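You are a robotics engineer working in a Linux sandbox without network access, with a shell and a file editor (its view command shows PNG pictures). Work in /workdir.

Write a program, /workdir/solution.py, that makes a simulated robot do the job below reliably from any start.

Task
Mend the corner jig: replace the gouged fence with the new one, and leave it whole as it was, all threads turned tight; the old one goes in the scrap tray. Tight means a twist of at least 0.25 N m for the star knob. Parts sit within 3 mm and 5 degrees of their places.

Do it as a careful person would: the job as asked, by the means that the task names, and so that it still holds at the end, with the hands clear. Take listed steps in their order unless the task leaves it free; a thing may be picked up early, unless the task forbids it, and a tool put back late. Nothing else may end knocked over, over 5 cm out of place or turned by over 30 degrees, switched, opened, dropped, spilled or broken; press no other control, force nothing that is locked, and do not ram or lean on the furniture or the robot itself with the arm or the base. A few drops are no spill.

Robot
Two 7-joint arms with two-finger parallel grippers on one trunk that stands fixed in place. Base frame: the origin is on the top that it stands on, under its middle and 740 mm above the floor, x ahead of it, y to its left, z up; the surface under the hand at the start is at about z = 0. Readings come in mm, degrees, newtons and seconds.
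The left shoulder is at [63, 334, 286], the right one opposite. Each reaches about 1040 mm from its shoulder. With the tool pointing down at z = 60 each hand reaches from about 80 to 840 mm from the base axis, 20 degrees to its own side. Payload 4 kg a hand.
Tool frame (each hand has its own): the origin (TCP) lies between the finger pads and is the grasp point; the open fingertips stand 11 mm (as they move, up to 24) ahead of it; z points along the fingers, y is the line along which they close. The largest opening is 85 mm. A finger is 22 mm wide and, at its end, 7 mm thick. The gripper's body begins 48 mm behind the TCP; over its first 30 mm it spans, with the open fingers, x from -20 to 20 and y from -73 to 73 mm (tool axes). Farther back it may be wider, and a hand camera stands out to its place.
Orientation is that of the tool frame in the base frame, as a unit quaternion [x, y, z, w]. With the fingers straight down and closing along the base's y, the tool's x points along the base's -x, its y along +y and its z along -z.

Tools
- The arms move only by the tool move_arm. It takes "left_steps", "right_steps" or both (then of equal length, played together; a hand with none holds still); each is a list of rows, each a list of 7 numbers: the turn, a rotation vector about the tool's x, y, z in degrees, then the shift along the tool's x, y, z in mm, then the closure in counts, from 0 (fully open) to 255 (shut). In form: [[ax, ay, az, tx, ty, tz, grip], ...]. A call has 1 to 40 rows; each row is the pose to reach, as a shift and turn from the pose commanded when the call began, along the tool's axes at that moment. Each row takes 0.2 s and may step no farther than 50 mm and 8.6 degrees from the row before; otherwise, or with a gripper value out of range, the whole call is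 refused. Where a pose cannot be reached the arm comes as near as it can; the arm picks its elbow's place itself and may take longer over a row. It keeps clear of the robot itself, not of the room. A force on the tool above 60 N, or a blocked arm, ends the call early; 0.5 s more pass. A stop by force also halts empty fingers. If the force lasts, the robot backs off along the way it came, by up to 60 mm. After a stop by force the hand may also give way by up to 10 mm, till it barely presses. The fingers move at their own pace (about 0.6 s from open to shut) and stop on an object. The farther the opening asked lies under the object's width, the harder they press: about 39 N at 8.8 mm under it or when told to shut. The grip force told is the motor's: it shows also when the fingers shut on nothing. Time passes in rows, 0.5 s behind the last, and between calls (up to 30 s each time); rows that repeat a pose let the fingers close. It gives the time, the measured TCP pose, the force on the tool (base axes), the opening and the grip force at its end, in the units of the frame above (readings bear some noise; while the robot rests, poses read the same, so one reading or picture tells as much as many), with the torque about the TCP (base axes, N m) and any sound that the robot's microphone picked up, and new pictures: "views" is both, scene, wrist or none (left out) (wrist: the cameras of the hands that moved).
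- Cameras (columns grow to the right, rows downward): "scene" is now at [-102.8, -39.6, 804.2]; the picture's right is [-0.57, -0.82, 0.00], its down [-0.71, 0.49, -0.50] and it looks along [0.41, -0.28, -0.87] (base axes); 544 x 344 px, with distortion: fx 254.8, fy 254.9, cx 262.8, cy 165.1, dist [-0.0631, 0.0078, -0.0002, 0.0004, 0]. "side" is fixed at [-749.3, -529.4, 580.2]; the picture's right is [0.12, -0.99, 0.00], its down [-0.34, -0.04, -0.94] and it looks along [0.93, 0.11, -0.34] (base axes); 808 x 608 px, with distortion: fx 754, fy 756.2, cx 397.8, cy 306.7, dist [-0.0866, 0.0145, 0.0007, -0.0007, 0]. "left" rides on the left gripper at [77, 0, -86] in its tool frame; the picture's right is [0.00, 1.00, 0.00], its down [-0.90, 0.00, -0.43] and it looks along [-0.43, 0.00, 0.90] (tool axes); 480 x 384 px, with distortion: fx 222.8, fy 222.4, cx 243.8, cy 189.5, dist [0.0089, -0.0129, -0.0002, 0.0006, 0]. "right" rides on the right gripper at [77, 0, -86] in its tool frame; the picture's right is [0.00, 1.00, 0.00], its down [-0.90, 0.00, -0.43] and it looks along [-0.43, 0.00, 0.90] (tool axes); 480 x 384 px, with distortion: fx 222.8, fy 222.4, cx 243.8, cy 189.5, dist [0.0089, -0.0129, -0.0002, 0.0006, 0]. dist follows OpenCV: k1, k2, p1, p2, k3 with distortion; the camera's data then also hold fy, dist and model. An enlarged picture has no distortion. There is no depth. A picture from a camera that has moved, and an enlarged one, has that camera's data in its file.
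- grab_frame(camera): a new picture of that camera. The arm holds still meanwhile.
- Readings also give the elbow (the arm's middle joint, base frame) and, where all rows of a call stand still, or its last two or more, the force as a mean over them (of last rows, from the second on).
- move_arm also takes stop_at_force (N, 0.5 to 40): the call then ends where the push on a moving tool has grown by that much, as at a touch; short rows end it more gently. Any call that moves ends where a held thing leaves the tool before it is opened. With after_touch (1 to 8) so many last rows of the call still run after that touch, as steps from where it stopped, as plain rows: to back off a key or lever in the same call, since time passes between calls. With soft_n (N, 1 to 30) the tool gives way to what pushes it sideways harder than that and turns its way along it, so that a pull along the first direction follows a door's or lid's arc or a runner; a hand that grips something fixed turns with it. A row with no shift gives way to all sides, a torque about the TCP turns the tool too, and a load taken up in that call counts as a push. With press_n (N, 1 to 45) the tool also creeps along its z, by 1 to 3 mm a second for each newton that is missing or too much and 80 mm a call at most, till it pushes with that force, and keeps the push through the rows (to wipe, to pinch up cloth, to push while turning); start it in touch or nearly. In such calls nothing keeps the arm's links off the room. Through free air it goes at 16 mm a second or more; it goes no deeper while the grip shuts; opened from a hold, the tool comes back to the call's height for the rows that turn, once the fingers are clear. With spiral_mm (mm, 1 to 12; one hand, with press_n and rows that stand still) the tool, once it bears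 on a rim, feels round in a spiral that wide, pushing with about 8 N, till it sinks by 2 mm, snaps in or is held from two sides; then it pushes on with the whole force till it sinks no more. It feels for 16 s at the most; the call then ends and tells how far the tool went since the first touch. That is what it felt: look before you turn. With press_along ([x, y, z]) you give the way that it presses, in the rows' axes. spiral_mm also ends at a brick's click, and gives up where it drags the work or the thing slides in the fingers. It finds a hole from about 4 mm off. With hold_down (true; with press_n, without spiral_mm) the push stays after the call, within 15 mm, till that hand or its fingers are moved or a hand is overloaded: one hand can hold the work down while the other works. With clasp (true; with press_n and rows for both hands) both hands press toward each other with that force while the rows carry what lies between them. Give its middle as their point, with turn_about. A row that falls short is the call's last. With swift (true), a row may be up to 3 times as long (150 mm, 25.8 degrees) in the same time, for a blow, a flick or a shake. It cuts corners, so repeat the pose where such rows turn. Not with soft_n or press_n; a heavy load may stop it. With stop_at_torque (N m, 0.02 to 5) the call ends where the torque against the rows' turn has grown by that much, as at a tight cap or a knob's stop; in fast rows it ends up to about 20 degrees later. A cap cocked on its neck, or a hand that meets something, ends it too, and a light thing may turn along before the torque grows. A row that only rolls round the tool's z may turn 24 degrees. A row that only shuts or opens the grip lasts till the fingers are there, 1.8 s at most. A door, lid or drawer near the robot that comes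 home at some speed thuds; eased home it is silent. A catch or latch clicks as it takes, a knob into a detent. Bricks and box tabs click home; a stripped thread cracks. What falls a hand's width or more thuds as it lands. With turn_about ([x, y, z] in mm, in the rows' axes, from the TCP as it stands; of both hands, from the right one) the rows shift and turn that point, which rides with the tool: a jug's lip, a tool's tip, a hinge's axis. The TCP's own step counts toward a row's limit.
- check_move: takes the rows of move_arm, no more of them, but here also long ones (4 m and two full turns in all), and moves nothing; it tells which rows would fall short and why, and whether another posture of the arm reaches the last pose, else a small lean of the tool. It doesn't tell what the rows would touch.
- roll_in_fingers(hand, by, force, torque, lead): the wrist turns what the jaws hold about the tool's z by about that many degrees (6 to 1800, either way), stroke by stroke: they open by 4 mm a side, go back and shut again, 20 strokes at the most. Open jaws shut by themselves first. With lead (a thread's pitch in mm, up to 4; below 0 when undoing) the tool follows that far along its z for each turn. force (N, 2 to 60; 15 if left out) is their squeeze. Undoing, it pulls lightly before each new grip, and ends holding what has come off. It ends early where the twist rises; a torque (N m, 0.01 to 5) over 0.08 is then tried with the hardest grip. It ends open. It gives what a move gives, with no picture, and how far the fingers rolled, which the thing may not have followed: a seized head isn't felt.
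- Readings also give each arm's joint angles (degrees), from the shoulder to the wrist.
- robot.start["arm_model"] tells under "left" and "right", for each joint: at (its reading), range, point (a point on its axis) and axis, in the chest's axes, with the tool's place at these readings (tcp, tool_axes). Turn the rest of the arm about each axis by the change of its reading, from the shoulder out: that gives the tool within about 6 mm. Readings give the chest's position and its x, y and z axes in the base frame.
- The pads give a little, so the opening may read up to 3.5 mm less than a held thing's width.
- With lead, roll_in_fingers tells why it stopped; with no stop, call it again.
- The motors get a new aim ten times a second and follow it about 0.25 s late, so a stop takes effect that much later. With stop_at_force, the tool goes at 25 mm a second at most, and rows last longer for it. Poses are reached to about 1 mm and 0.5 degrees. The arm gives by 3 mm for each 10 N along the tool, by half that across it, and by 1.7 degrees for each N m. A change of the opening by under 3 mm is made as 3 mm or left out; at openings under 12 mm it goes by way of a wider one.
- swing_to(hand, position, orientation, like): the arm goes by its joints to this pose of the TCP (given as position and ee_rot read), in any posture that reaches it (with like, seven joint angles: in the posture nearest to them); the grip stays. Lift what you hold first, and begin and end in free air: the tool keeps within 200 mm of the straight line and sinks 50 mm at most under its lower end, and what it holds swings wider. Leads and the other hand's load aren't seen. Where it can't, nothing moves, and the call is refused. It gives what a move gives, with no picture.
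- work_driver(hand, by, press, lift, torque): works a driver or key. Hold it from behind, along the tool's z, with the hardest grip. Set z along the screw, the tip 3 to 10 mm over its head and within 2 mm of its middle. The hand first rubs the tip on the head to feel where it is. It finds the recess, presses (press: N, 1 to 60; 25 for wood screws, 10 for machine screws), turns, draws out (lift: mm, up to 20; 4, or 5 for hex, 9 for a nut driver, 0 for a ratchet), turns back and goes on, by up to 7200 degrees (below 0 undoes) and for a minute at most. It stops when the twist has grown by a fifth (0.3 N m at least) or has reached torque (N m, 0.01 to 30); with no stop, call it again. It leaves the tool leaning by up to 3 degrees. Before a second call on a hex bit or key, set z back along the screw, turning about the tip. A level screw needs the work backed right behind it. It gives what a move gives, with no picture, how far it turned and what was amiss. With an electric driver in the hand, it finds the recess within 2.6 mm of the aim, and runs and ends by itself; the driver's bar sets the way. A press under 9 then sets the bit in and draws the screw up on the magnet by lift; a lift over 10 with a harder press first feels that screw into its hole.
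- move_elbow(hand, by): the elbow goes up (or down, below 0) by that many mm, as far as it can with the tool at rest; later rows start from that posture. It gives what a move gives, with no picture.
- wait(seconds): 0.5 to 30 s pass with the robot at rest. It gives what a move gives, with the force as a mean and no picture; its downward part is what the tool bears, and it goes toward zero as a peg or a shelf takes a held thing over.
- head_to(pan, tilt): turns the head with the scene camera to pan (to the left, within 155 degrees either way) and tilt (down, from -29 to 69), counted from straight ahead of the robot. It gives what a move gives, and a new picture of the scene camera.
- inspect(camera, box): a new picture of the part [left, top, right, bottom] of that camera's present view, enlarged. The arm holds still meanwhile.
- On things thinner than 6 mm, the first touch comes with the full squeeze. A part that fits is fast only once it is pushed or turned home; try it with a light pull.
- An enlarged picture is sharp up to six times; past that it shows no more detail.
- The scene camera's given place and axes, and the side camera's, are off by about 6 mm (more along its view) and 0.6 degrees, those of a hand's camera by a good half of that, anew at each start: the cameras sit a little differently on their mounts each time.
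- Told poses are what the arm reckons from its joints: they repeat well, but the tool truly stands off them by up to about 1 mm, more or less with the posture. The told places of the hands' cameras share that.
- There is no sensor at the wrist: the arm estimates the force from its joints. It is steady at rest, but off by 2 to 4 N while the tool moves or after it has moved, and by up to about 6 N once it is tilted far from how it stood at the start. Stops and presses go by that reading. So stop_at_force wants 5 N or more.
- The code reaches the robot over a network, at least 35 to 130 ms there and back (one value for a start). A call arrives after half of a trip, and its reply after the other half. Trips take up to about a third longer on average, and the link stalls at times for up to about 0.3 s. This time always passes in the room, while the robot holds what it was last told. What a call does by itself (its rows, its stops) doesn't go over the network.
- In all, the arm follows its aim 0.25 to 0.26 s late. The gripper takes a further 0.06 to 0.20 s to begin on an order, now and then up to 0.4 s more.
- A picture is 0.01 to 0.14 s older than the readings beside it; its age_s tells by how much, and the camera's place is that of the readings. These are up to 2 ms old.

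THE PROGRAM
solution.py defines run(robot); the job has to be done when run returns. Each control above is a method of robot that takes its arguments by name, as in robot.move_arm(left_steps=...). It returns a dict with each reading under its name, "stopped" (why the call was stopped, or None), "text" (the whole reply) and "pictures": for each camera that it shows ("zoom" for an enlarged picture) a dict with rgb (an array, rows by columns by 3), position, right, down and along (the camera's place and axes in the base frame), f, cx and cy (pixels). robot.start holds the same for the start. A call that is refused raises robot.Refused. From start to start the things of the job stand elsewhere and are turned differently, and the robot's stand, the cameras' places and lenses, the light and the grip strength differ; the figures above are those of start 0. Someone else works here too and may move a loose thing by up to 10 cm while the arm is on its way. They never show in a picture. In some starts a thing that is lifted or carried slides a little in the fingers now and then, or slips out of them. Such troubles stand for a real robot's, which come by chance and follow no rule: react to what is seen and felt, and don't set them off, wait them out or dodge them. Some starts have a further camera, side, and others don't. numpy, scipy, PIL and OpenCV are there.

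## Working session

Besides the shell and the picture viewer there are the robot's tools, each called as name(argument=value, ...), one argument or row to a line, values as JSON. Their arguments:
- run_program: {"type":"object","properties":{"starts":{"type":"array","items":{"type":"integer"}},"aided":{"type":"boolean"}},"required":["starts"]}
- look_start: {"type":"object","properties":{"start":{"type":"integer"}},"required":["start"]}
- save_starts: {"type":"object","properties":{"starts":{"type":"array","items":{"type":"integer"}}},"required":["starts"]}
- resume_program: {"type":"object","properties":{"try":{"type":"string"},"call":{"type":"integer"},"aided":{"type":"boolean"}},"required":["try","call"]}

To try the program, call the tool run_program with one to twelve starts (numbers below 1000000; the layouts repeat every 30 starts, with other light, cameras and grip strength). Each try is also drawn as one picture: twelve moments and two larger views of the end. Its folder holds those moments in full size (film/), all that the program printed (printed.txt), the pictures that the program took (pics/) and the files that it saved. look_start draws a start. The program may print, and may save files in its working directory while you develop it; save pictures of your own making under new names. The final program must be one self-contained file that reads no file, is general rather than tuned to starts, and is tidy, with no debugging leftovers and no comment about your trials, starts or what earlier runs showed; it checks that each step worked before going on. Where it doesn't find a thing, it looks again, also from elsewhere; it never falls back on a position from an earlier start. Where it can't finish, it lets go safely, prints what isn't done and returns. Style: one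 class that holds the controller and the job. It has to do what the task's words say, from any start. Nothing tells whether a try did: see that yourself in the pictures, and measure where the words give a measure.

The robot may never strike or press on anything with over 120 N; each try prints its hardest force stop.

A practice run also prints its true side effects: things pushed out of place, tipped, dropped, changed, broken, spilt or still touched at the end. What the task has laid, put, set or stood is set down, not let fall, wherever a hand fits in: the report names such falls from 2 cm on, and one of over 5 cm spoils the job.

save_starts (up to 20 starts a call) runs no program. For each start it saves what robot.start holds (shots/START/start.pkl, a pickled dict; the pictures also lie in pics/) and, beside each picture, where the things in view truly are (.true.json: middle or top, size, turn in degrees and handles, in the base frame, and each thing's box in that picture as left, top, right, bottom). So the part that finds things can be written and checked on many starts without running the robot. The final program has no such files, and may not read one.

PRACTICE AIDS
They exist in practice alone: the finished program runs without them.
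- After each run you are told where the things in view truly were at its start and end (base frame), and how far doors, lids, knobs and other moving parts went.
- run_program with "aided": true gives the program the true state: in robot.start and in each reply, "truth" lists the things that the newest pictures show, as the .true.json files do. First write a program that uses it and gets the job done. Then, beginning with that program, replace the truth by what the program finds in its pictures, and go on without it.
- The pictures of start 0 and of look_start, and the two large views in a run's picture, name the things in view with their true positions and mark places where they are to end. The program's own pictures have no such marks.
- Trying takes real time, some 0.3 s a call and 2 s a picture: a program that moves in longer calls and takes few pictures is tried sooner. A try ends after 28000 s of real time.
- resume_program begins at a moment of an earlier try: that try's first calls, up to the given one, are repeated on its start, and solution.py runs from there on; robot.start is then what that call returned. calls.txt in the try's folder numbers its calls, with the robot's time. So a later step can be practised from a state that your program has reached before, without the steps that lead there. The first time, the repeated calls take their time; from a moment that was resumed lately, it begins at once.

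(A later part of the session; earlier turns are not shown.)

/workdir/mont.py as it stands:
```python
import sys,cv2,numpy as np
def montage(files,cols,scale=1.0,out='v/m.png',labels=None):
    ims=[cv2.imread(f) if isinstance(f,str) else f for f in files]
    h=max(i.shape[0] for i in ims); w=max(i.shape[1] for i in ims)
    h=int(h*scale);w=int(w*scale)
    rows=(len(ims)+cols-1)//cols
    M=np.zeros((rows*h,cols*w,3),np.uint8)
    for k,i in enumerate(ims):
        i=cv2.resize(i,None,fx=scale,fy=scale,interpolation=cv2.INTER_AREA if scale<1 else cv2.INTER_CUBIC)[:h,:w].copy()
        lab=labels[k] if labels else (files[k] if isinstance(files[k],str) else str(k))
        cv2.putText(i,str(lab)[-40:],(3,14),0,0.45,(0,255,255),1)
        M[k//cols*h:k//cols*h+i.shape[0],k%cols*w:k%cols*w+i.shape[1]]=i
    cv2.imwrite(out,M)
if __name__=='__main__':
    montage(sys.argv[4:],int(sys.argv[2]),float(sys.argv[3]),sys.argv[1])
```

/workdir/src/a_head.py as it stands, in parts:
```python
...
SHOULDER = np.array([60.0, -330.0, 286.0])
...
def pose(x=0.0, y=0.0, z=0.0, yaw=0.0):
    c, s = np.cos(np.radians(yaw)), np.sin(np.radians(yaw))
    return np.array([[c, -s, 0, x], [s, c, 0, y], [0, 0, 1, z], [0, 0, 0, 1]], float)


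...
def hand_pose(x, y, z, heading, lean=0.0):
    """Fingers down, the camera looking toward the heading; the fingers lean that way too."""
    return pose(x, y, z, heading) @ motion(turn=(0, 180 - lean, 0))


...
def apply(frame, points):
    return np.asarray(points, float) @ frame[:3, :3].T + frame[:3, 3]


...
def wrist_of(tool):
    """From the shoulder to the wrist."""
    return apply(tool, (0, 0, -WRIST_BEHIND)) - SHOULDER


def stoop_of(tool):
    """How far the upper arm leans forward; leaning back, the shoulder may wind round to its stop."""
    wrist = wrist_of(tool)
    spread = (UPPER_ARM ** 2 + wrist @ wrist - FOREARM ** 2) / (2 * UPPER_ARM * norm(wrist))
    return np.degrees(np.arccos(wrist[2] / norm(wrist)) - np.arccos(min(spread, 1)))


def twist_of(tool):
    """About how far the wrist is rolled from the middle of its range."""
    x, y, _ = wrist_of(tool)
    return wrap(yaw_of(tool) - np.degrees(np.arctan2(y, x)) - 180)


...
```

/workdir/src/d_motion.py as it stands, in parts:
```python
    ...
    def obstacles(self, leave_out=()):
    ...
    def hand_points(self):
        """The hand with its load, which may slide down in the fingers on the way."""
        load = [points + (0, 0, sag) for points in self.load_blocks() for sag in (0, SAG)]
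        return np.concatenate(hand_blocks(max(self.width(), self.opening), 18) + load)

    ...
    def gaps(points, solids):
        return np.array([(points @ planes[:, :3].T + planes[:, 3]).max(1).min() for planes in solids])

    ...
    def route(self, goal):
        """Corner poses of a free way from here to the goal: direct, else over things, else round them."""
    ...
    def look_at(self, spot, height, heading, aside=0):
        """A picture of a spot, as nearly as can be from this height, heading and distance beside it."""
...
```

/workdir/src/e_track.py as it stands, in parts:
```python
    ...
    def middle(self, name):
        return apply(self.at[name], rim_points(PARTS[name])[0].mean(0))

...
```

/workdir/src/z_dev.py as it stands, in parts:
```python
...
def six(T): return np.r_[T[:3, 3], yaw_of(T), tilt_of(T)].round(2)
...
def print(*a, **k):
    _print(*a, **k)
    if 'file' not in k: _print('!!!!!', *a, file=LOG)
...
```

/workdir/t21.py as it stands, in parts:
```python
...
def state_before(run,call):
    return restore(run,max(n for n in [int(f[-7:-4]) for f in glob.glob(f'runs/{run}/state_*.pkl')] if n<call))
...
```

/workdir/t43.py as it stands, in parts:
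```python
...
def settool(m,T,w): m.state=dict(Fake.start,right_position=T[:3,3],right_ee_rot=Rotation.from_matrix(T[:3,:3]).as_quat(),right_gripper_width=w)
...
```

run_program(
  starts=[0,1,4,7,8,9,11,13,16,23,24,26],
  aided=true,
)

```text
start 0: the program ran to its end; ended at 992 s after 607 calls; force stops 0; side effects: none; picture: runs/028_start0/film.png
truly, at the start (base frame, mm): new fence middle [188.0, -196.0, 9.0], turned 3.0 degrees; clamp bar middle [356.0, -367.0, 40.0], turned -45.0 degrees; star knob middle [434.0, -379.0, 59.0], turned -45.0 degrees; star knob middle [278.0, -347.0, 59.0], turned -45.0 degrees; gouged fence middle [358.0, -381.0, 26.0], turned -45.0 degrees; scrap tray top [573.0, -572.0, 4.0], turned -45.0 degrees; jig plate middle [361.0, -388.0, 26.0], turned -45.0 degrees; scrap tray middle [573.0, -572.0, 18.0], turned -45.0 degrees; jig leaflet middle [641.0, -261.0, 133.0], turned -29.0 degrees
truly, at the end (base frame, mm): new fence middle [358.0, -380.0, 26.0], turned -44.0 degrees; clamp bar middle [356.0, -365.0, 40.0], turned -44.0 degrees; star knob middle [434.0, -376.0, 59.0], turned 61.0 degrees; star knob middle [277.0, -347.0, 59.0], turned 61.0 degrees; gouged fence middle [571.0, -577.0, 13.0], turned -45.0 degrees; scrap tray top [574.0, -572.0, 4.0], turned -45.0 degrees; jig plate middle [362.0, -387.0, 26.0], turned -44.0 degrees; jig leaflet middle [641.0, -261.0, 133.0], turned -29.0 degrees; scrap tray middle [574.0, -572.0, 18.0], turned -45.0 degrees
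the clamp bar was dropped on purpose; trying again
the old fence was dropped on purpose; trying again
the new fence had to be laid down for a better grip; trying again
the new fence was dropped on purpose; trying again
the clamp bar was dropped on purpose; trying again
the near knob has been moved; trying again
The jig is mended and the gouged fence is in the scrap tray.

start 1: the program ran to its end; ended at 608 s after 352 calls; force stops 0; side effects: none; picture: runs/028_start1/film.png
truly, at the start (base frame, mm): new fence middle [138.0, -199.0, 9.0], turned -60.0 degrees; clamp bar middle [356.0, -367.0, 40.0], turned -45.0 degrees; star knob middle [434.0, -379.0, 59.0], turned -45.0 degrees; star knob middle [278.0, -347.0, 59.0], turned -45.0 degrees; gouged fence middle [358.0, -381.0, 26.0], turned -45.0 degrees; scrap tray top [573.0, -572.0, 4.0], turned -45.0 degrees; jig leaflet middle [450.0, -163.0, 133.0], turned -43.0 degrees; jig plate middle [361.0, -388.0, 26.0], turned -45.0 degrees; scrap tray middle [573.0, -572.0, 18.0], turned -45.0 degrees
truly, at the end (base frame, mm): new fence middle [139.0, -32.0, 9.0], turned -106.0 degrees; clamp bar middle [237.0, -534.0, 5.0], turned -80.0 degrees; star knob middle [427.0, -646.0, 14.0], turned 15.0 degrees; star knob middle [389.0, -607.0, 14.0], turned 15.0 degrees; gouged fence middle [572.0, -578.0, 13.0], turned -45.0 degrees; scrap tray top [573.0, -572.0, 4.0], turned -45.0 degrees; jig leaflet middle [450.0, -163.0, 133.0], turned -43.0 degrees
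the clamp bar was dropped on purpose; trying again
the old fence was dropped on purpose; trying again
the new fence was dropped on purpose; trying again
there is no free way for the hand; trying again
there is no free way for the hand; trying again
there is no free way for the hand; trying again
there is no free way for the hand; trying again
there is no free way for the hand; trying again
there is no free way for the hand; trying again
there is no free way for the hand; trying again
there is no free way for the hand; trying again
there is no free way for the hand; trying again
there is no free way for the hand; trying again
there is no free way for the hand; trying again
Stopped: too many tries went wrong. Not done: fit the new fence, put back the clamp bar, tighten the near knob, tighten the far knob, check the work.

start 4: the program ran to its end; ended at 1046 s after 624 calls; force stops 0; side effects: none; picture: runs/028_start4/film.png
truly, at the start (base frame, mm): new fence middle [184.0, -208.0, 9.0], turned -146.0 degrees; clamp bar middle [356.0, -367.0, 40.0], turned -45.0 degrees; star knob middle [434.0, -379.0, 59.0], turned -45.0 degrees; star knob middle [278.0, -347.0, 59.0], turned -45.0 degrees; gouged fence middle [358.0, -381.0, 26.0], turned -45.0 degrees; scrap tray top [573.0, -572.0, 4.0], turned -45.0 degrees; jig leaflet middle [585.0, -200.0, 133.0], turned -55.0 degrees; jig plate middle [361.0, -388.0, 26.0], turned -45.0 degrees; scrap tray middle [573.0, -572.0, 18.0], turned -45.0 degrees
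truly, at the end (base frame, mm): new fence middle [357.0, -382.0, 26.0], turned -46.0 degrees; clamp bar middle [356.0, -368.0, 40.0], turned -45.0 degrees; star knob middle [434.0, -381.0, 59.0], turned 57.0 degrees; star knob middle [278.0, -348.0, 59.0], turned 5.0 degrees; gouged fence middle [572.0, -579.0, 13.0], turned -45.0 degrees; scrap tray top [573.0, -572.0, 4.0], turned -45.0 degrees; jig plate middle [361.0, -389.0, 26.0], turned -45.0 degrees; jig leaflet middle [585.0, -200.0, 133.0], turned -55.0 degrees; scrap tray middle [573.0, -572.0, 18.0], turned -45.0 degrees
the clamp bar was dropped on purpose; trying again
the old fence was dropped on purpose; trying again
the new fence had to be laid down for a better grip; trying again
the new fence was dropped on purpose; trying again
the clamp bar was dropped on purpose; trying again
the clamp bar slipped out of the fingers; trying again
The jig is mended and the gouged fence is in the scrap tray.

start 7: the program ran to its end; ended at 1053 s after 619 calls; force stops 0; side effects: none; picture: runs/028_start7/film.png
truly, at the start (base frame, mm): new fence middle [194.0, -172.0, 9.0], turned -66.0 degrees; clamp bar middle [427.0, -437.0, 40.0], turned -45.0 degrees; star knob middle [505.0, -450.0, 59.0], turned -45.0 degrees; star knob middle [349.0, -418.0, 59.0], turned -45.0 degrees; gouged fence middle [429.0, -452.0, 26.0], turned -45.0 degrees; scrap tray top [644.0, -643.0, 4.0], turned -45.0 degrees; jig plate middle [432.0, -459.0, 26.0], turned -45.0 degrees; scrap tray middle [644.0, -643.0, 18.0], turned -45.0 degrees; jig leaflet middle [677.0, -314.0, 133.0], turned -38.0 degrees
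truly, at the end (base frame, mm): new fence middle [429.0, -451.0, 26.0], turned -45.0 degrees; clamp bar middle [427.0, -436.0, 40.0], turned -45.0 degrees; star knob middle [505.0, -449.0, 59.0], turned 106.0 degrees; star knob middle [349.0, -418.0, 59.0], turned 106.0 degrees; gouged fence middle [639.0, -646.0, 13.0], turned -45.0 degrees; scrap tray top [645.0, -643.0, 4.0], turned -45.0 degrees; jig plate middle [432.0, -458.0, 26.0], turned -45.0 degrees; jig leaflet middle [677.0, -314.0, 133.0], turned -38.0 degrees; scrap tray middle [645.0, -643.0, 18.0], turned -45.0 degrees
the clamp bar was dropped on purpose; trying again
the old fence was dropped on purpose; trying again
the new fence was dropped on purpose; trying again
the new fence slipped out of the fingers; trying again
the clamp bar was dropped on purpose; trying again
the near knob was not where it had been; trying again
The jig is mended and the gouged fence is in the scrap tray.

start 8: the program ran to its end; ended at 976 s after 595 calls; force stops 0; side effects: none; picture: runs/028_start8/film.png
truly, at the start (base frame, mm): new fence middle [260.0, -311.0, 9.0], turned -119.0 degrees; clamp bar middle [427.0, -437.0, 40.0], turned -45.0 degrees; star knob middle [505.0, -450.0, 59.0], turned -45.0 degrees; star knob middle [349.0, -418.0, 59.0], turned -45.0 degrees; gouged fence middle [428.0, -452.0, 26.0], turned -45.0 degrees; scrap tray top [644.0, -643.0, 4.0], turned -45.0 degrees; jig plate middle [432.0, -459.0, 26.0], turned -45.0 degrees; jig leaflet middle [561.0, -191.0, 133.0], turned -53.0 degrees; scrap tray middle [644.0, -643.0, 18.0], turned -45.0 degrees
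truly, at the end (base frame, mm): new fence middle [428.0, -452.0, 26.0], turned -44.0 degrees; clamp bar middle [426.0, -438.0, 40.0], turned -44.0 degrees; star knob middle [504.0, -449.0, 59.0], turned 49.0 degrees; star knob middle [347.0, -419.0, 59.0], turned 47.0 degrees; gouged fence middle [645.0, -651.0, 13.0], turned -45.0 degrees; scrap tray top [644.0, -643.0, 4.0], turned -45.0 degrees; jig plate middle [431.0, -459.0, 26.0], turned -44.0 degrees; jig leaflet middle [561.0, -191.0, 133.0], turned -53.0 degrees; scrap tray middle [644.0, -643.0, 18.0], turned -45.0 degrees
the clamp bar was dropped on purpose; trying again
the old fence slipped out of the fingers; trying again
the old fence was dropped on purpose; trying again
the new fence was dropped on purpose; trying again
the clamp bar was dropped on purpose; trying again
The jig is mended and the gouged fence is in the scrap tray.

start 9: the program ran to its end; ended at 1120 s after 651 calls; force stops 1, the hardest at 60 N; side effects: none; picture: runs/028_start9/film.png
truly, at the start (base frame, mm): new fence middle [188.0, -246.0, 9.0], turned 144.0 degrees; clamp bar middle [356.0, -367.0, 40.0], turned -45.0 degrees; star knob middle [434.0, -379.0, 59.0], turned -45.0 degrees; star knob middle [278.0, -347.0, 59.0], turned -45.0 degrees; gouged fence middle [358.0, -381.0, 26.0], turned -45.0 degrees; scrap tray top [573.0, -572.0, 4.0], turned -45.0 degrees; jig leaflet middle [561.0, -158.0, 133.0], turned -45.0 degrees; scrap tray middle [573.0, -572.0, 18.0], turned -45.0 degrees; jig plate middle [361.0, -388.0, 26.0], turned -45.0 degrees
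truly, at the end (base frame, mm): new fence middle [356.0, -381.0, 26.0], turned -44.0 degrees; clamp bar middle [354.0, -367.0, 40.0], turned -44.0 degrees; star knob middle [432.0, -377.0, 59.0], turned 51.0 degrees; star knob middle [275.0, -349.0, 59.0], turned 0.0 degrees; gouged fence middle [571.0, -579.0, 13.0], turned -45.0 degrees; scrap tray top [573.0, -572.0, 4.0], turned -45.0 degrees; jig plate middle [360.0, -388.0, 26.0], turned -44.0 degrees; jig leaflet middle [561.0, -158.0, 133.0], turned -45.0 degrees; scrap tray middle [573.0, -572.0, 18.0], turned -45.0 degrees
the clamp bar was dropped on purpose; trying again
the clamp bar had to be drawn into the open; trying again
the old fence was dropped on purpose; trying again
the new fence was dropped on purpose; trying again
the new fence had to be laid down for a better grip; trying again
the clamp bar was dropped on purpose; trying again
the clamp bar had to be laid down for a better grip; trying again
The jig is mended and the gouged fence is in the scrap tray.

start 11: the program ran to its end; ended at 1048 s after 597 calls; force stops 0; side effects: none; picture: runs/028_start11/film.png
truly, at the start (base frame, mm): new fence middle [226.0, -198.0, 9.0], turned 153.0 degrees; clamp bar middle [356.0, -367.0, 40.0], turned -45.0 degrees; star knob middle [434.0, -379.0, 59.0], turned -45.0 degrees; star knob middle [278.0, -347.0, 59.0], turned -45.0 degrees; gouged fence middle [358.0, -381.0, 26.0], turned -45.0 degrees; scrap tray top [573.0, -572.0, 4.0], turned -45.0 degrees; jig leaflet middle [595.0, -174.0, 133.0], turned -52.0 degrees; scrap tray middle [573.0, -572.0, 18.0], turned -45.0 degrees; jig plate middle [361.0, -388.0, 26.0], turned -45.0 degrees
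truly, at the end (base frame, mm): new fence middle [357.0, -382.0, 26.0], turned -44.0 degrees; clamp bar middle [355.0, -368.0, 40.0], turned -44.0 degrees; star knob middle [433.0, -379.0, 59.0], turned 62.0 degrees; star knob middle [276.0, -349.0, 59.0], turned -60.0 degrees; gouged fence middle [569.0, -578.0, 13.0], turned -45.0 degrees; scrap tray top [574.0, -573.0, 4.0], turned -45.0 degrees; jig plate middle [361.0, -389.0, 26.0], turned -44.0 degrees; jig leaflet middle [595.0, -174.0, 133.0], turned -52.0 degrees; scrap tray middle [574.0, -573.0, 18.0], turned -45.0 degrees
the clamp bar was dropped on purpose; trying again
the old fence was dropped on purpose; trying again
the new fence was dropped on purpose; trying again
the new fence had to be laid down for a better grip; trying again
the clamp bar was dropped on purpose; trying again
The jig is mended and the gouged fence is in the scrap tray.

start 13: the program ran to its end; ended at 1078 s after 630 calls; force stops 0; side effects: none; picture: runs/028_start13/film.png
truly, at the start (base frame, mm): new fence middle [189.0, -164.0, 9.0], turned 180.0 degrees; clamp bar middle [427.0, -437.0, 40.0], turned -45.0 degrees; star knob middle [505.0, -450.0, 59.0], turned -45.0 degrees; star knob middle [349.0, -418.0, 59.0], turned -45.0 degrees; gouged fence middle [429.0, -452.0, 26.0], turned -45.0 degrees; scrap tray top [644.0, -643.0, 4.0], turned -45.0 degrees; jig plate middle [432.0, -459.0, 26.0], turned -45.0 degrees; jig leaflet middle [642.0, -329.0, 133.0], turned -44.0 degrees; scrap tray middle [644.0, -643.0, 18.0], turned -45.0 degrees
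truly, at the end (base frame, mm): new fence middle [428.0, -453.0, 26.0], turned -45.0 degrees; clamp bar middle [427.0, -439.0, 40.0], turned -45.0 degrees; star knob middle [505.0, -451.0, 59.0], turned 103.0 degrees; star knob middle [348.0, -419.0, 59.0], turned 162.0 degrees; gouged fence middle [640.0, -647.0, 13.0], turned -45.0 degrees; scrap tray top [644.0, -643.0, 4.0], turned -45.0 degrees; jig plate middle [432.0, -460.0, 26.0], turned -45.0 degrees; jig leaflet middle [642.0, -329.0, 133.0], turned -44.0 degrees; scrap tray middle [644.0, -643.0, 18.0], turned -45.0 degrees
the clamp bar was dropped on purpose; trying again
the old fence was dropped on purpose; trying again
the new fence has been moved; trying again
the new fence was dropped on purpose; trying again
the new fence slipped out of the fingers; trying again
the clamp bar was dropped on purpose; trying again
The jig is mended and the gouged fence is in the scrap tray.

start 16: the program ran to its end; ended at 1058 s after 624 calls; force stops 0; side effects: none; picture: runs/028_start16/film.png
truly, at the start (base frame, mm): new fence middle [199.0, -142.0, 9.0], turned 152.0 degrees; clamp bar middle [356.0, -367.0, 40.0], turned -45.0 degrees; star knob middle [434.0, -379.0, 59.0], turned -45.0 degrees; star knob middle [278.0, -347.0, 59.0], turned -45.0 degrees; gouged fence middle [358.0, -381.0, 26.0], turned -45.0 degrees; scrap tray top [573.0, -572.0, 4.0], turned -45.0 degrees; scrap tray middle [573.0, -572.0, 18.0], turned -45.0 degrees; jig leaflet middle [561.0, -141.0, 133.0], turned -43.0 degrees; jig plate middle [361.0, -388.0, 26.0], turned -45.0 degrees
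truly, at the end (base frame, mm): new fence middle [356.0, -381.0, 26.0], turned -45.0 degrees; clamp bar middle [354.0, -366.0, 40.0], turned -45.0 degrees; star knob middle [433.0, -379.0, 59.0], turned 62.0 degrees; star knob middle [277.0, -347.0, 59.0], turned -88.0 degrees; gouged fence middle [571.0, -579.0, 13.0], turned -45.0 degrees; scrap tray top [573.0, -572.0, 4.0], turned -45.0 degrees; jig plate middle [360.0, -388.0, 26.0], turned -45.0 degrees; jig leaflet middle [561.0, -141.0, 133.0], turned -43.0 degrees; scrap tray middle [573.0, -572.0, 18.0], turned -45.0 degrees
the clamp bar was dropped on purpose; trying again
the old fence was dropped on purpose; trying again
the new fence had to be laid down for a better grip; trying again
the new fence was dropped on purpose; trying again
the clamp bar was dropped on purpose; trying again
the clamp bar had to be laid down for a better grip; trying again
The jig is mended and the gouged fence is in the scrap tray.

start 23: the program ran to its end; ended at 1054 s after 604 calls; force stops 0; side effects: none; picture: runs/028_start23/film.png
truly, at the start (base frame, mm): new fence middle [126.0, -113.0, 9.0], turned -97.0 degrees; clamp bar middle [356.0, -367.0, 40.0], turned -45.0 degrees; star knob middle [434.0, -379.0, 59.0], turned -45.0 degrees; star knob middle [278.0, -347.0, 59.0], turned -45.0 degrees; gouged fence middle [358.0, -381.0, 26.0], turned -45.0 degrees; scrap tray top [573.0, -572.0, 4.0], turned -45.0 degrees; jig leaflet middle [553.0, -225.0, 133.0], turned -40.0 degrees; scrap tray middle [573.0, -572.0, 18.0], turned -45.0 degrees; jig plate middle [361.0, -388.0, 26.0], turned -45.0 degrees
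truly, at the end (base frame, mm): new fence middle [358.0, -380.0, 26.0], turned -45.0 degrees; clamp bar middle [357.0, -365.0, 40.0], turned -45.0 degrees; star knob middle [435.0, -378.0, 59.0], turned 175.0 degrees; star knob middle [278.0, -347.0, 59.0], turned 68.0 degrees; gouged fence middle [567.0, -574.0, 13.0], turned -45.0 degrees; scrap tray top [573.0, -572.0, 4.0], turned -45.0 degrees; jig plate middle [362.0, -388.0, 26.0], turned -45.0 degrees; jig leaflet middle [553.0, -225.0, 133.0], turned -40.0 degrees; scrap tray middle [573.0, -572.0, 18.0], turned -45.0 degrees
the clamp bar was dropped on purpose; trying again
the old fence was dropped on purpose; trying again
the new fence had to be laid down for a better grip; trying again
the new fence was dropped on purpose; trying again
the clamp bar was dropped on purpose; trying again
The jig is mended and the gouged fence is in the scrap tray.

start 24: the program ran to its end; ended at 1005 s after 616 calls; force stops 0; side effects: none; picture: runs/028_start24/film.png
truly, at the start (base frame, mm): new fence middle [172.0, -211.0, 9.0], turned -146.0 degrees; clamp bar middle [356.0, -367.0, 40.0], turned -45.0 degrees; star knob middle [434.0, -379.0, 59.0], turned -45.0 degrees; star knob middle [278.0, -347.0, 59.0], turned -45.0 degrees; gouged fence middle [358.0, -381.0, 26.0], turned -45.0 degrees; scrap tray top [573.0, -572.0, 4.0], turned -45.0 degrees; scrap tray middle [573.0, -572.0, 18.0], turned -45.0 degrees; jig plate middle [361.0, -388.0, 26.0], turned -45.0 degrees; jig leaflet middle [633.0, -282.0, 133.0], turned -52.0 degrees
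truly, at the end (base frame, mm): new fence middle [358.0, -380.0, 26.0], turned -44.0 degrees; clamp bar middle [356.0, -366.0, 40.0], turned -45.0 degrees; star knob middle [434.0, -377.0, 59.0], turned 178.0 degrees; star knob middle [278.0, -347.0, 59.0], turned 64.0 degrees; gouged fence middle [572.0, -579.0, 13.0], turned -45.0 degrees; scrap tray top [573.0, -572.0, 4.0], turned -45.0 degrees; jig plate middle [362.0, -387.0, 26.0], turned -44.0 degrees; jig leaflet middle [633.0, -282.0, 133.0], turned -52.0 degrees; scrap tray middle [573.0, -572.0, 18.0], turned -45.0 degrees
the clamp bar was dropped on purpose; trying again
the old fence was dropped on purpose; trying again
the new fence had to be laid down for a better grip; trying again
the new fence was dropped on purpose; trying again
the clamp bar was dropped on purpose; trying again
the clamp bar had to be laid down for a better grip; trying again
The jig is mended and the gouged fence is in the scrap tray.

start 26: the program ran to its end; ended at 996 s after 592 calls; force stops 0; side effects: none; picture: runs/028_start26/film.png
truly, at the start (base frame, mm): new fence middle [246.0, -165.0, 9.0], turned -42.0 degrees; clamp bar middle [356.0, -367.0, 40.0], turned -45.0 degrees; star knob middle [434.0, -379.0, 59.0], turned -45.0 degrees; star knob middle [278.0, -347.0, 59.0], turned -45.0 degrees; gouged fence middle [358.0, -381.0, 26.0], turned -45.0 degrees; scrap tray top [573.0, -572.0, 4.0], turned -45.0 degrees; jig leaflet middle [533.0, -124.0, 133.0], turned -43.0 degrees; jig plate middle [361.0, -388.0, 26.0], turned -45.0 degrees; scrap tray middle [573.0, -572.0, 18.0], turned -45.0 degrees
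truly, at the end (base frame, mm): new fence middle [358.0, -381.0, 26.0], turned -44.0 degrees; clamp bar middle [356.0, -367.0, 40.0], turned -44.0 degrees; star knob middle [434.0, -378.0, 59.0], turned 58.0 degrees; star knob middle [278.0, -349.0, 59.0], turned 56.0 degrees; gouged fence middle [570.0, -576.0, 13.0], turned -45.0 degrees; scrap tray top [573.0, -572.0, 4.0], turned -45.0 degrees; jig plate middle [362.0, -388.0, 26.0], turned -44.0 degrees; jig leaflet middle [533.0, -124.0, 133.0], turned -43.0 degrees; scrap tray middle [573.0, -572.0, 18.0], turned -45.0 degrees
the clamp bar was dropped on purpose; trying again
the old fence was dropped on purpose; trying again
the new fence was dropped on purpose; trying again
the clamp bar was dropped on purpose; trying again
the clamp bar had to be drawn into the open; trying again
The jig is mended and the gouged fence is in the scrap tray.
```

```bash
cd /workdir; n=$(grep -n "DROP new" runs/028_start1/log.txt | cut -d: -f1); sed -n "$((n-14)),$((n+22))p" runs/028_start1/log.txt | grep -v -E "spot" | cut -c1-200; echo ======; grep -n -B12 -A6 -E "60 N|overload|above" runs/028_start9/log.txt | grep -v spot | cut -c1-330 | head -50
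```

```text
#318 t506 move 15x [ -5.8 -10.1 -51.9 -23.9  23.3  86.7  91. ]  -> [ 162.9 -146.1   59.4] h-60.2 l11.7 F [0.3, -0.1, 1.7] w 55.2 J [ 52  28 -28 141   1] 
#319 t507 move 1x [ 0.  0.  0.  0.  0.  0. 91.]  -> [ 163.  -146.    59.4] h-60.4 l11.7 F [0.3, 0.0, 1.8] w 55.2 J [ 52  28 -28 141   1] 
#320 grab_frame
   confirm new fence centre [ 138.18 -198.35    9.  ] [-60.2   0. ] share 0.94 
#321 t509 move 2x [-0.1 -0.3 -0.2  5.8 -0.  29.1 91. ] {'stop_at_force': 10} -> [ 163.2 -147.1   29.8] h-59.9 l12.4 F [-0.1, 0.0, 2.1] w 55.2 J [ 58  34 -20 142  -8] 
#322 t510 move 4x [-0.2  0.4  0.4  0.8  0.3 -0.1 91. ]  -> [ 162.  -145.7   29.8] h-60.3 l11.8 F [-1.9, -1.3, -0.1] w 55.2 J [ 59  33 -19 143  -9] 
#323 t511 move 4x [ 0.1 -0.1 -0.1 -0.5  0.3  0.1 91. ]  -> [ 163.4 -145.8   30.2] h-60.2 l11.8 F [-0.6, -1.3, 2.2] w 55.2 J [ 59  33 -19 143  -9] 
#324 t513 move 4x [ 0.1 -0.1 -0.  -0.  -0.2  0.2 91. ]  -> [ 163.2 -146.    30.2] h-60.1 l11.8 F [-0.8, -1.7, 1.5] w 55.2 J [ 58  33 -20 142  -8] 
#325 t514 move 1x [  0.   0.   0.   0.   0.   0. 255.]  -> [ 162.9 -146.3   30.2] h-60.1 l11.8 F [0.4, -1.5, -0.2] w 40.0 J [ 58  33 -20 142  -8] 
      TRUTH new fence [(139.0, -199.0, 9.0, -60.0, 0)]
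#326 t516 move 3x [  0.    0.    0.   -9.   -0.  -43.1 255. ] {'stop_at_force': 14} -> [ 163.4 -146.5   73.8] h-60.1 l11.8 F [-0.2, -1.0, 0.7] w 40.0 J [ 49  25 -31 140   6] 
      TRUTH new fence [(139.0, -199.0, 53.0, -60.0, 0)]
#327 t536 move 10x [ -0.    0.1  52.8  48.   71.9 -81.6 255. ]  -> [193.3 -54.8 143.8] h-112.4 l11.8 F [-0.8, -1.2, 0.5] w 40.0 J [ 52  22 -26 119 -26] 
      TRUTH new fence [(142.0, -68.0, 113.0, -112.0, 11)]
DROP new fence 14 20
#328 t538 move 8x [ -0.   -0.1 -28.1  84.4 -40.2  14.3  99. ]  -> [192.4  34.4 112.6] h-84.4 l12.0 F [-2.3, 0.4, 0.9] w 52.4 J [ 55  35 -31 105  -7] 
      TRUTH new fence [(139.0, -32.0, 9.0, -106.0, 0)]
!!!!! the new fence was dropped on purpose; trying again
#329 t539 move 1x [ -0.   -0.   -0.   -0.5   0.2  -2.3 100. ]  -> [192.6  34.3 115. ] h-84.4 l12.0 F [-2.8, 0.0, 0.1] w 52.4 J [ 55  35 -31 105  -6] 
#330 t540 move 1x [0. 0. 0. 0. 0. 0. 0.]  -> [192.6  34.4 115. ] h-84.4 l12.0 F [-2.9, 0.0, 0.0] w 85.2 J [ 55  35 -31 105  -6] 
!!!!! there is no free way for the hand; trying again
#331 t545 move 1x [-0. -0. -0. -0.  0.  0.  0.]  -> [192.6  34.4 115. ] h-84.4 l12.0 F [-3.0, -0.1, 0.0] w 85.2 J [ 55  35 -31 105  -6] 
#332 t546 move 1x [0. 0. 0. 0. 0. 0. 0.]  -> [192.6  34.4 115. ] h-84.4 l12.0 F [-2.9, -0.2, 0.1] w 85.2 J [ 55  35 -31 105  -6] 
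!!!!! there is no free way for the hand; trying again
#333 t550 move 1x [-0. -0. -0. -0.  0.  0.  0.]  -> [192.6  34.4 115. ] h-84.4 l12.0 F [-2.9, 0.1, 0.0] w 85.2 J [ 55  35 -31 105  -6] 
#334 t551 move 1x [0. 0. 0. 0. 0. 0. 0.]  -> [192.6  34.4 115. ] h-84.4 l12.0 F [-2.9, -0.2, 0.0] w 85.2 J [ 55  35 -31 105  -6] 
!!!!! there is no free way for the hand; trying again
#335 t556 move 1x [-0. -0. -0. -0.  0.  0.  0.]  -> [192.6  34.4 115. ] h-84.4 l12.0 F [-2.9, 0.0, 0.1] w 85.2 J [ 55  35 -31 105  -6] 
#336 t557 move 1x [0. 0. 0. 0. 0. 0. 0.]  -> [192.6  34.4 115. ] h-84.4 l12.0 F [-3.0, -0.1, 0.0] w 85.2 J [ 55  35 -31 105  -6] 
!!!!! there is no free way for the hand; trying again
#337 t562 move 1x [-0. -0. -0. -0.  0.  0.  0.]  -> [192.6  34.4 115. ] h-84.4 l12.0 F [-3.0, -0.2, 0.2] w 85.2 J [ 55  35 -31 105  -6] 
#338 t563 move 1x [0. 0. 0. 0. 0. 0. 0.]  -> [192.6  34.4 115. ] h-84.4 l12.0 F [-3.1, -0.2, 0.2] w 85.2 J [ 55  35 -31 105  -6] 
!!!!! there is no free way for the hand; trying again
#339 t568 move 1x [-0. -0. -0. -0.  0.  0.  0.]  -> [192.6  34.4 115. ] h-84.4 l12.0 F [-3.0, -0.2, 0.2] w 85.2 J [ 55  35 -31 105  -6] 
#340 t569 move 1x [0. 0. 0. 0. 0. 0. 0.]  -> [192.6  34.4 115. ] h-84.4 l12.0 F [-3.1, 0.0, 0.2] w 85.2 J [ 55  35 -31 105  -6] 
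!!!!! there is no free way for the hand; trying again
#341 t574 move 1x [-0. -0. -0. -0.  0.  0.  0.]  -> [192.6  34.4 115. ] h-84.4 l12.0 F [-3.0, -0.2, 0.3] w 85.2 J [ 55  35 -31 105  -6] 
======
426-#259 grab_frame
433-   confirm clamp bar centre [ 352.18 -319.81   22.  ] [-39.87   0.  ] share 0.87 
434-#260 t422 move 1x [0. 0. 0. 0. 0. 0. 0.]  -> [ 333.4 -223.4  189.5] h-111.9 l0.2 F [0.9, -1.8, -1.3] w 85.1 J [ 13   8  -9 123  45] 
435-#261 t427 move 17x [ -0.1   0.2 108.  -31.7  48.   95.9   0. ]  -> [ 365.  -271.2   93.8] h140.1 l0.0 F [-0.8, 0.9, -0.2] w 85.1 J [ 21  22  14 129 -40] 
436-#262 t428 move 1x [  0.   0.   0.   0.   0.   0. 255.]  -> [ 365.  -271.1   93.8] h140.2 l0.0 F [-0.6, 0.9, -0.1] w 0.0 J [ 21  22  14 129 -40] 
437-#263 t431 move 3x [ -0.   -0.    0.1   0.4  -0.9  50.3 255. ] {'stop_at_force': 6} -> [ 365.8 -270.9   50.8] h140.2 l0.0 F [-0.2, -0.1, 1.0] w 0.0 J [ 18  29  10 131 -37] stopped in row 3 (right hand): the force on the tool changed by as muc stopped in row 3 (right hand)=the force on the tool changed by as much as was asked;
438:#264 t432 move 10x [  0.    0.    0.  -11.5 -13.8   0.  255. ] {'press_n': 12} -> [ 368.4 -267.5   51.3] h140.1 l0.4 F [0.1, -0.3, -2.0] w 0.0 J [ 19  29  10 131 -37] stopped in row 4 (right hand): the force on the tool passed its limit  stops so far=1, the hardest at 60 N stopped in row 4 (right hand)=the force on the tool 
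439-      TRUTH new fence [(188.0, -245.0, 9.0, 145.0, 0)]
440-      TRUTH clamp bar [(366.0, -284.0, 17.0, -56.0, 12)]
441-!!!!! the clamp bar had to be drawn into the open; trying again
442:#265 t434 move 4x [  0.    0.    0.    0.3  -0.4 -63.7 255. ]  -> [ 368.8 -267.3  115.5] h140.1 l0.5 F [-0.7, -0.9, -2.7] w 0.0 J [ 24  19  15 127 -42]  stops so far=1, the hardest at 60 N
443:#266 t435 move 1x [0. 0. 0. 0. 0. 0. 0.]  -> [ 369.  -267.2  115.5] h140.1 l0.5 F [-0.5, -0.9, -2.6] w 85.1 J [ 24  19  15 127 -42]  stops so far=1, the hardest at 60 N
444:#267 t437 move 5x [ -0.4  -0.3   2.7   9.1  31.  -74.6   0. ]  -> [ 355.5 -297.6  189.5] h137.5 l0.3 F [-0.3, -0.8, -0.8] w 85.1 J [ 22   8  19 123 -44]  stops so far=1, the hardest at 60 N
445-#268 grab_frame
446:#269 t441 move 16x [ -0.2   0.3 -99.9  -9.1  -7.7  -0.5   0. ]  -> [ 354.3 -285.3  190.4] h-122.6 l0.1 F [0.5, -0.9, -1.4] w 85.1 J [ 13   8   5 122  50]  stops so far=1, the hardest at 60 N
447-#270 grab_frame
454-   confirm clamp bar centre [ 365.9  -283.89   16.72] [-56.15  12.32] share 0.90 
455:#271 t446 move 1x [0. 0. 0. 0. 0. 0. 0.]  -> [ 354.3 -285.3  190.4] h-122.8 l0.1 F [0.5, -0.9, -1.4] w 85.1 J [ 13   8   5 122  50]  stops so far=1, the hardest at 60 N
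456:#272 t448 move 6x [  0.4  -0.2  23.4  19.3 -61.1  85.8   0. ]  -> [ 312.7 -236.1  104.3] h-145.8 l0.2 F [1.1, -1.0, -0.7] w 85.1 J [ 24  16   5 135  18]  stops so far=1, the hardest at 60 N
457-#273 grab_frame
458-   confirm clamp bar centre [ 366.23 -283.92   16.66] [-56.17  12.32] share 0.84 
459:#274 t450 move 4x [  0.2 -12.1   0.4  34.8   0.9  38.9 138. ]  -> [ 342.9 -217.3   65.4] h-146.2 l12.3 F [0.0, -0.2, -1.0] w 38.7 J [ 29  32   8 120  14]  stops so far=1, the hardest at 60 N
460:#275 t451 move 1x [  0.   0.   0.   0.   0.   0. 138.]  -> [ 342.7 -217.4   65.2] h-146.2 l12.3 F [-0.3, -0.2, -1.1] w 38.7 J [ 29  32   8 120  14]  stops so far=1, the hardest at 60 N
461-#276 grab_frame
462-   confirm clamp bar centre [ 365.78 -284.26   16.79] [-56.29  12.32] share 0.82 
463:#277 t453 move 2x [ -0.2  -0.1   0.    5.7  -0.4  29.4 138. ] {'stop_at_force': 10} -> [ 340.9 -217.    35.4] h-146.4 l12.4 F [0.5, 0.8, -1.6] w 38.7 J [ 29  36   7 122  14]  stops so far=1, the hardest at 60 N
464:#278 t454 move 4x [ -0.2   0.   -0.1   0.7   0.8   0.  138. ]  -> [ 342.5 -217.3   35. ] h-146.3 l12.3 F [0.0, 0.4, -1.8] w 38.7 J [ 29  36   7 121  14]  stops so far=1, the hardest at 60 N
465:#279 t455 move 4x [  0.1  -0.   -0.1  -0.3  -0.2  -0.1 138. ]  -> [ 341.8 -217.6   35.3] h-146.2 l12.5 F [-0.6, 0.3, -1.4] w 38.7 J [ 29  36   7 121  14]  stops so far=1, the hardest at 60 N
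466:#280 t457 move 1x [  0.   0.   0.   0.   0.   0. 255.]  -> [ 341.8 -217.6   35.3] h-146.2 l12.5 F [0.0, 0.3, -1.3] w 24.0 J [ 29  36   7 121  14]  stops so far=1, the hardest at 60 N
467-      TRUTH clamp bar [(367.0, -284.0, 17.0, -56.0, 12)]
468:#281 t459 move 3x [  0.   -0.    0.   -9.7  -0.2 -43.9 255. ] {'stop_at_force': 14} -> [ 342.5 -218.    80.7] h-146.2 l12.5 F [-0.3, -0.8, -3.8] w 24.0 J [ 29  30   8 120  14]  stops so far=1, the hardest at 60 N
469-      TRUTH clamp bar [(367.0, -285.0, 62.0, -56.0, 12)]
470:#282 t462 move 6x [  -0.    12.5    3.8    0.7 -104.8   11.1  255. ]  -> [ 281.8 -131.    69.9] h-150.1 l0.4 F [0.1, 0.6, -2.3] w 24.0 J [ 47  24   6 132  -6]  stops so far=1, the hardest at 60 N
471-      TRUTH clamp bar [(306.0, -197.0, 49.0, -60.0, 1)]
472-#283 grab_frame
473-   grip clamp bar centre [ 306.47 -197.54   49.28] [-60.09   1.2 ] share 0.85 [34.28 48.85 -1.34 90.01  1.11]
474:#284 t463 move 1x [  0.4  -1.2  -0.1  -0.7   1.2   0.  255. ]  -> [ 282.6 -132.8   69.3] h-150.1 l1.3 F [0.2, 1.0, -1.5] w 24.0 J [ 45  25   6 132  -4]  stops so far=1, the hardest at 60 N
475-      TRUTH clamp bar [(307.0, -199.0, 48.0, -60.0, 0)]
476:#285 t466 move 3x [ -0.1   0.   -0.1   0.5  -0.6  49.3 255. ] {'stop_at_force': 7} -> [ 281.8 -132.3   26.6] h-149.6 l1.3 F [-0.5, -0.8, 0.4] w 24.0 J [ 43  32   3 133  -3] stopped in row 3 (right hand): the force on the tool changed by as muc stops so far=1, the hardest at 60 N stopped in row 3 (right hand)=the force on the
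477-      TRUTH clamp bar [(306.0, -198.0, 5.0, -60.0, 0)]
478:#286 t467 move 1x [  0.   0.   0.   0.   0.   0. 141.]  -> [ 281.8 -132.3   26.5] h-149.6 l1.2 F [0.3, -0.7, -0.5] w 38.4 J [ 44  32   3 133  -3]  stops so far=1, the hardest at 60 N
479-      TRUTH clamp bar [(307.0, -198.0, 5.0, -60.0, 0)]
480:#287 t468 move 3x [ -0.   -0.   -0.   -0.9  -0.1 -45.5 141. ]  -> [ 281.6 -132.7   71.8] h-149.6 l1.2 F [-0.3, 1.6, -0.3] w 38.4 J [ 45  24   5 132  -4]  stops so far=1, the hardest at 60 N
481-===== scrap the gouged fence
482:#288 t469 move 1x [0. 0. 0. 0. 0. 0. 0.]  -> [ 281.6 -132.6   72. ] h-149.6 l1.2 F [-0.3, 1.5, 0.0] w 85.1 J [ 45  24   5 132  -4]  stops so far=1, the hardest at 60 N
483:#289 t472 move 12x [  0.7   1.   74.8 -22.8 213.6 -32.8   0. ]  -> [ 370.2 -328.1  104.9] h135.4 l0.1 F [-0.1, 0.5, -2.0] w 85.1 J [ 22  21  28 129 -25]  stops so far=1, the hardest at 60 N
484-#290 grab_frame
485-   confirm old fence centre [ 357.15 -382.02   26.  ] [-44.46   0.  ] share 0.89 
486:#291 t474 move 3x [ 0.   0.1 -0.1  1.   0.1 29.9 91. ]  -> [ 370.3 -328.9   75. ] h135.4 l0.1 F [-0.2, -0.6, 0.0] w 55.0 J [ 18  26  24 130 -21]  stops so far=1, the hardest at 60 N
487:#292 t475 move 1x [ 0.  0.  0.  0.  0.  0. 91.]  -> [ 370.6 -328.8   75.2] h135.4 l0.1 F [-0.3, -0.6, 0.0] w 55.0 J [ 18  26  24 130 -21]  stops so far=1, the hardest at 60 N
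```

```bash
cd /workdir && grep -A2 "DROP clamp" runs/028_start9/log.txt | head -3 | cut -c1-200; sed -n 426,433p runs/028_start9/log.txt | cut -c1-150; python3 mont.py v/m.png 2 0.7 runs/028_start9/fit_259_confirm.jpg runs/028_start9/fit_270_confirm.jpg; grep -h -B4 -A4 "press_n': 12\|press_n': 8} " runs/02[78]_*/log.txt | grep -B3 -A3 " 10x " | grep -E "10x|TRUTH (clamp|new)" | cut -c1-170; cat > t53.py <<'E'
from t43 import *
m=state_before('028_start1',330); m.held=None; m.lost='new fence'; m.opening=85.3
T=hand_pose(192.6,34.4,115,-84.4,12)
for lean in (12,-12):
    T=hand_pose(192.6,34.4,115,-84.4,lean); settool(m,T,85.3)
    print(lean,m.gaps(apply(T,m.hand_points()),m.obstacles()).round(),norm(wrist_of(T)),stoop_of(T),twist_of(T))
print(six(m.leaflet))
E
python3 t53.py
```

```text
DROP clamp bar 2 9
#253 t409 move 6x [  0.2   0.1  -2.5 -89.7 -46.6  -0.2 147. ]  -> [ 341.1 -222.9  102.1] h138.1 l0.1 F [0.0, -1.3, -0.6] w 36.5 J [ 24  19   5 130 -59] 
      TRUTH clamp bar [(353.0, -321.0, 22.0, -40.0, 1)]
#259 grab_frame
   spot clamp bar centre [ 349.84 -321.98    5.  ] [-40.   0.] share 0.81 
   spot clamp bar centre [ 349.84 -318.98    9.  ] [-40.   0.] share 0.86 
   spot clamp bar centre [ 352.84 -318.98   22.  ] [-40.   0.] share 0.98 
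   spot clamp bar centre [ 355.84 -318.98   40.  ] [-40.   0.] share 0.74 
   spot clamp bar centre [ 355.84 -315.98   50.  ] [-40.   0.] share 0.56 
   spot clamp bar centre [ 357.7  -315.43   57.  ] [-45.   0.] share 0.43 
   confirm clamp bar centre [ 352.18 -319.81   22.  ] [-39.87   0.  ] share 0.87 
#392 t624 move 10x [  0.    0.    0.  -25.4  -1.2   0.1 255. ] {'press_n': 8} -> [ 353.4 -236.4   33.6] h137.3 l0.2 F [2.2, -1.7, 6.1] w 0.0 J [ 41  34  31 133 -14] 
      TRUTH clamp bar [(338.0, -284.0, 5.0, -43.0, 0)]
#336 t538 move 10x [  0.    0.    0.  -13.1  12.4   0.2 255. ] {'press_n': 8} -> [ 421.9 -305.3   52.1] h136.5 l0.1 F [2.2, 0.7, 7.9] w 0.0 J [  8  32   6 122 -40] 
      TRUTH new fence [(419.0, -359.0, 19.0, -43.0, 0)]
      TRUTH clamp bar [(401.0, -327.0, 5.0, -30.0, 0)]
#347 t562 move 10x [  0.    0.    0.  -13.1  12.3  -0.1 255. ] {'press_n': 8} -> [ 417.9 -305.4   52.1] h136.8 l1.0 F [5.6, 0.8, 8.2] w 0.0 J [ 11  31  10 124 -33] 
      TRUTH new fence [(416.0, -359.0, 19.0, -43.0, 0)]
      TRUTH clamp bar [(397.0, -327.0, 5.0, -30.0, 0)]
#375 t613 move 10x [  0.    0.    0.   12.7  12.7  -0.  255. ] {'press_n': 12} -> [ 371.7 -402.    51.2] h135.2 l0.2 F [-1.0, 4.9, 12.2] w 0.0 J [-14  29  -1 130 -33] 
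      TRUTH clamp bar [(353.0, -451.0, 22.0, -45.0, 0)]
#264 t432 move 10x [  0.    0.    0.  -11.5 -13.8   0.  255. ] {'press_n': 12} -> [ 368.4 -267.5   51.3] h140.1 l0.4 F [0.1, -0.3, -2.0] w 0.0 J [ 19  29  10 131 -37] sto
      TRUTH new fence [(188.0, -245.0, 9.0, 145.0, 0)]
      TRUTH clamp bar [(366.0, -284.0, 17.0, -56.0, 12)]
12 [301.  49.  98.  93.  52. 459. 459. 523. 243. 403. 270. 554. 554. 669. 621.] 465.6969333696759 32.47529294669052 22.027497670791774
-12 [213.  51.  95. 105.  31. 386. 386. 459. 221. 352. 235. 489. 489. 577. 529.] 356.17020575833465 21.54739497608209 30.41481319850203
[ 450.03 -165.48    0.    -42.65    0.  ]
```

View /workdir/v/m.png

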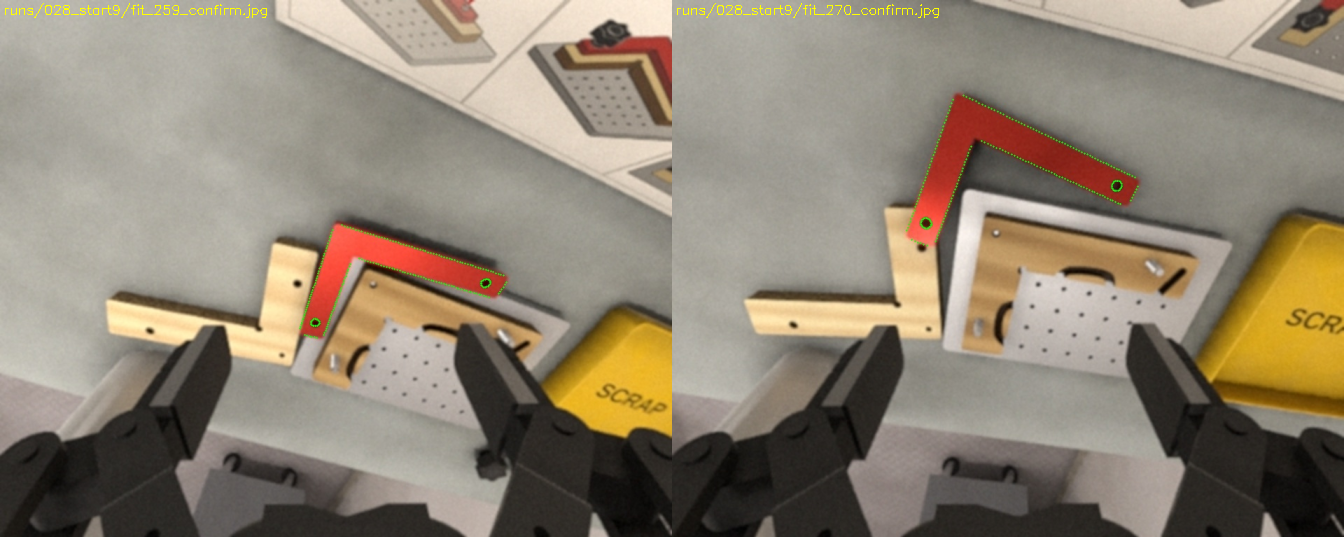

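```bash
cd /workdir && cat > t53.py <<'E'
from t43 import *
m=state_before('028_start1',330); m.held=None; m.lost='new fence'; m.opening=85.3
import json
T=None
for lean in (12,-12):
    T=hand_pose(192.6,34.4,115,-84.4,lean); settool(m,T,85.3)
    m.at['new fence']=pose(139,-32,30,-106)@pose(7.5,-2.5)
    x,y=m.middle('new fence')[:2]; inward=np.degrees(np.arctan2(SHOULDER[1]-y,SHOULDER[0]-x))
    def travel(goal):
        t=time.time()
        print(lean,'goal',six(goal),'wrist',norm(wrist_of(goal)).round(),'stoop',stoop_of(goal).round(),'twist',twist_of(goal).round(),m.gaps(apply(goal,m.hand_points()),m.obstacles())[:5].round())
        try: print(len(m.route(goal)))
        except InterruptedError: print('noway',time.time()-t)
        raise KeyError
    m.travel=travel
    for dx,dy in ((0,0),(20,20),(-20,20),(20,-20),(0,40),(40,0)):
        try: m.look_at((x+dx,y+dy),190,inward-50,aside=70)
        except KeyError: pass
E
python3 t53.py; sed -n '/^#31[0-8] /p' runs/028_start1/log.txt | cut -c1-200
```

```text
12 goal [ 158.22  -20.53  190.   -158.55  180.  ] wrist 389.0 stoop 11.0 twist -51.0 [204.  79. 102.  77.  46.]
2
12 goal [ 178.22   -0.53  190.   -158.55  180.  ] wrist 410.0 stoop 14.0 twist -49.0 [229.  79. 126.  57.  34.]
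2
12 goal [ 138.22   -0.53  190.   -158.55  180.  ] wrist 400.0 stoop 13.0 twist -55.0 [218.  79.  89.  57.  63.]
2
12 goal [ 178.22  -40.53  190.   -158.55  180.  ] wrist 379.0 stoop 10.0 twist -46.0 [192.  79. 125.  97.  37.]
2
12 goal [ 158.22   19.47  190.   -158.55  180.  ] wrist 421.0 stoop 16.0 twist -53.0 [243.  79. 112.  37.  62.]
2
12 goal [ 198.22  -20.53  190.   -158.55  180.  ] wrist 401.0 stoop 13.0 twist -44.0 [220.  94. 140.  77.  18.]
2
-12 goal [ 158.22  -20.53  190.   -158.55  180.  ] wrist 389.0 stoop 11.0 twist -51.0 [204.  79. 102.  77.  46.]
2
-12 goal [ 178.22   -0.53  190.   -158.55  180.  ] wrist 410.0 stoop 14.0 twist -49.0 [229.  79. 126.  57.  34.]
2
-12 goal [ 138.22   -0.53  190.   -158.55  180.  ] wrist 400.0 stoop 13.0 twist -55.0 [218.  79.  89.  57.  63.]
2
-12 goal [ 178.22  -40.53  190.   -158.55  180.  ] wrist 379.0 stoop 10.0 twist -46.0 [192.  79. 125.  97.  37.]
2
-12 goal [ 158.22   19.47  190.   -158.55  180.  ] wrist 421.0 stoop 16.0 twist -53.0 [243.  79. 112.  37.  62.]
2
-12 goal [ 198.22  -20.53  190.   -158.55  180.  ] wrist 401.0 stoop 13.0 twist -44.0 [220.  94. 140.  77.  18.]
2
#310 t486 move 2x [ -0.    0.    0.    0.8  -0.1 -37.6  94. ]  -> [ 584.8 -523.4   72. ] h134.8 l1.2 F [-0.6, -2.8, -0.8] w 54.0 J [ -9  47  20  82 -12] 
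#311 t488 move 5x [ -0.   -1.2  -0.   -6.9  40.  -88.2  94. ]  -> [ 551.  -545.1  160.6] h134.9 l0.5 F [-1.9, -0.9, -1.4] w 54.4 J [-11  39  22  81 -10] 
#312 grab_frame
#313 t489 move 1x [0. 0. 0. 0. 0. 0. 0.]  -> [ 551.1 -544.9  160.2] h135.0 l0.2 F [-0.8, -0.3, -1.4] w 85.2 J [-11  39  22  81 -10] 
#314 t494 move 20x [  -1.2   15.6    9.6 -427.8 -120.2  -74.9    0. ]  -> [ 334.5 -155.8  234.4] h125.2 l16.1 F [-1.7, -2.2, -0.3] w 85.2 J [  60    9   15  114 -108] 
#315 t497 move 16x [  -1.6    7.9    4.7 -146.5  136.6  107.8    0. ]  -> [ 158.7 -143.9   90.5] h120.0 l24.0 F [0.2, -2.4, 1.0] w 85.2 J [  86   25    5  133 -158] 
#316 grab_frame
#317 t502 move 20x [  25.2  -13.7 -125.7   -4.8   -8.4  -62.8   91. ]  -> [ 151.  -113.7  146. ] h-112.3 l1.1 F [0.0, -2.0, -0.2] w 55.2 J [ 36   9 -34 135  -8] 
#318 t506 move 15x [ -5.8 -10.1 -51.9 -23.9  23.3  86.7  91. ]  -> [ 162.9 -146.1   59.4] h-60.2 l11.7 F [0.3, -0.1, 1.7] w 55.2 J [ 52  28 -28 141   1] 
```

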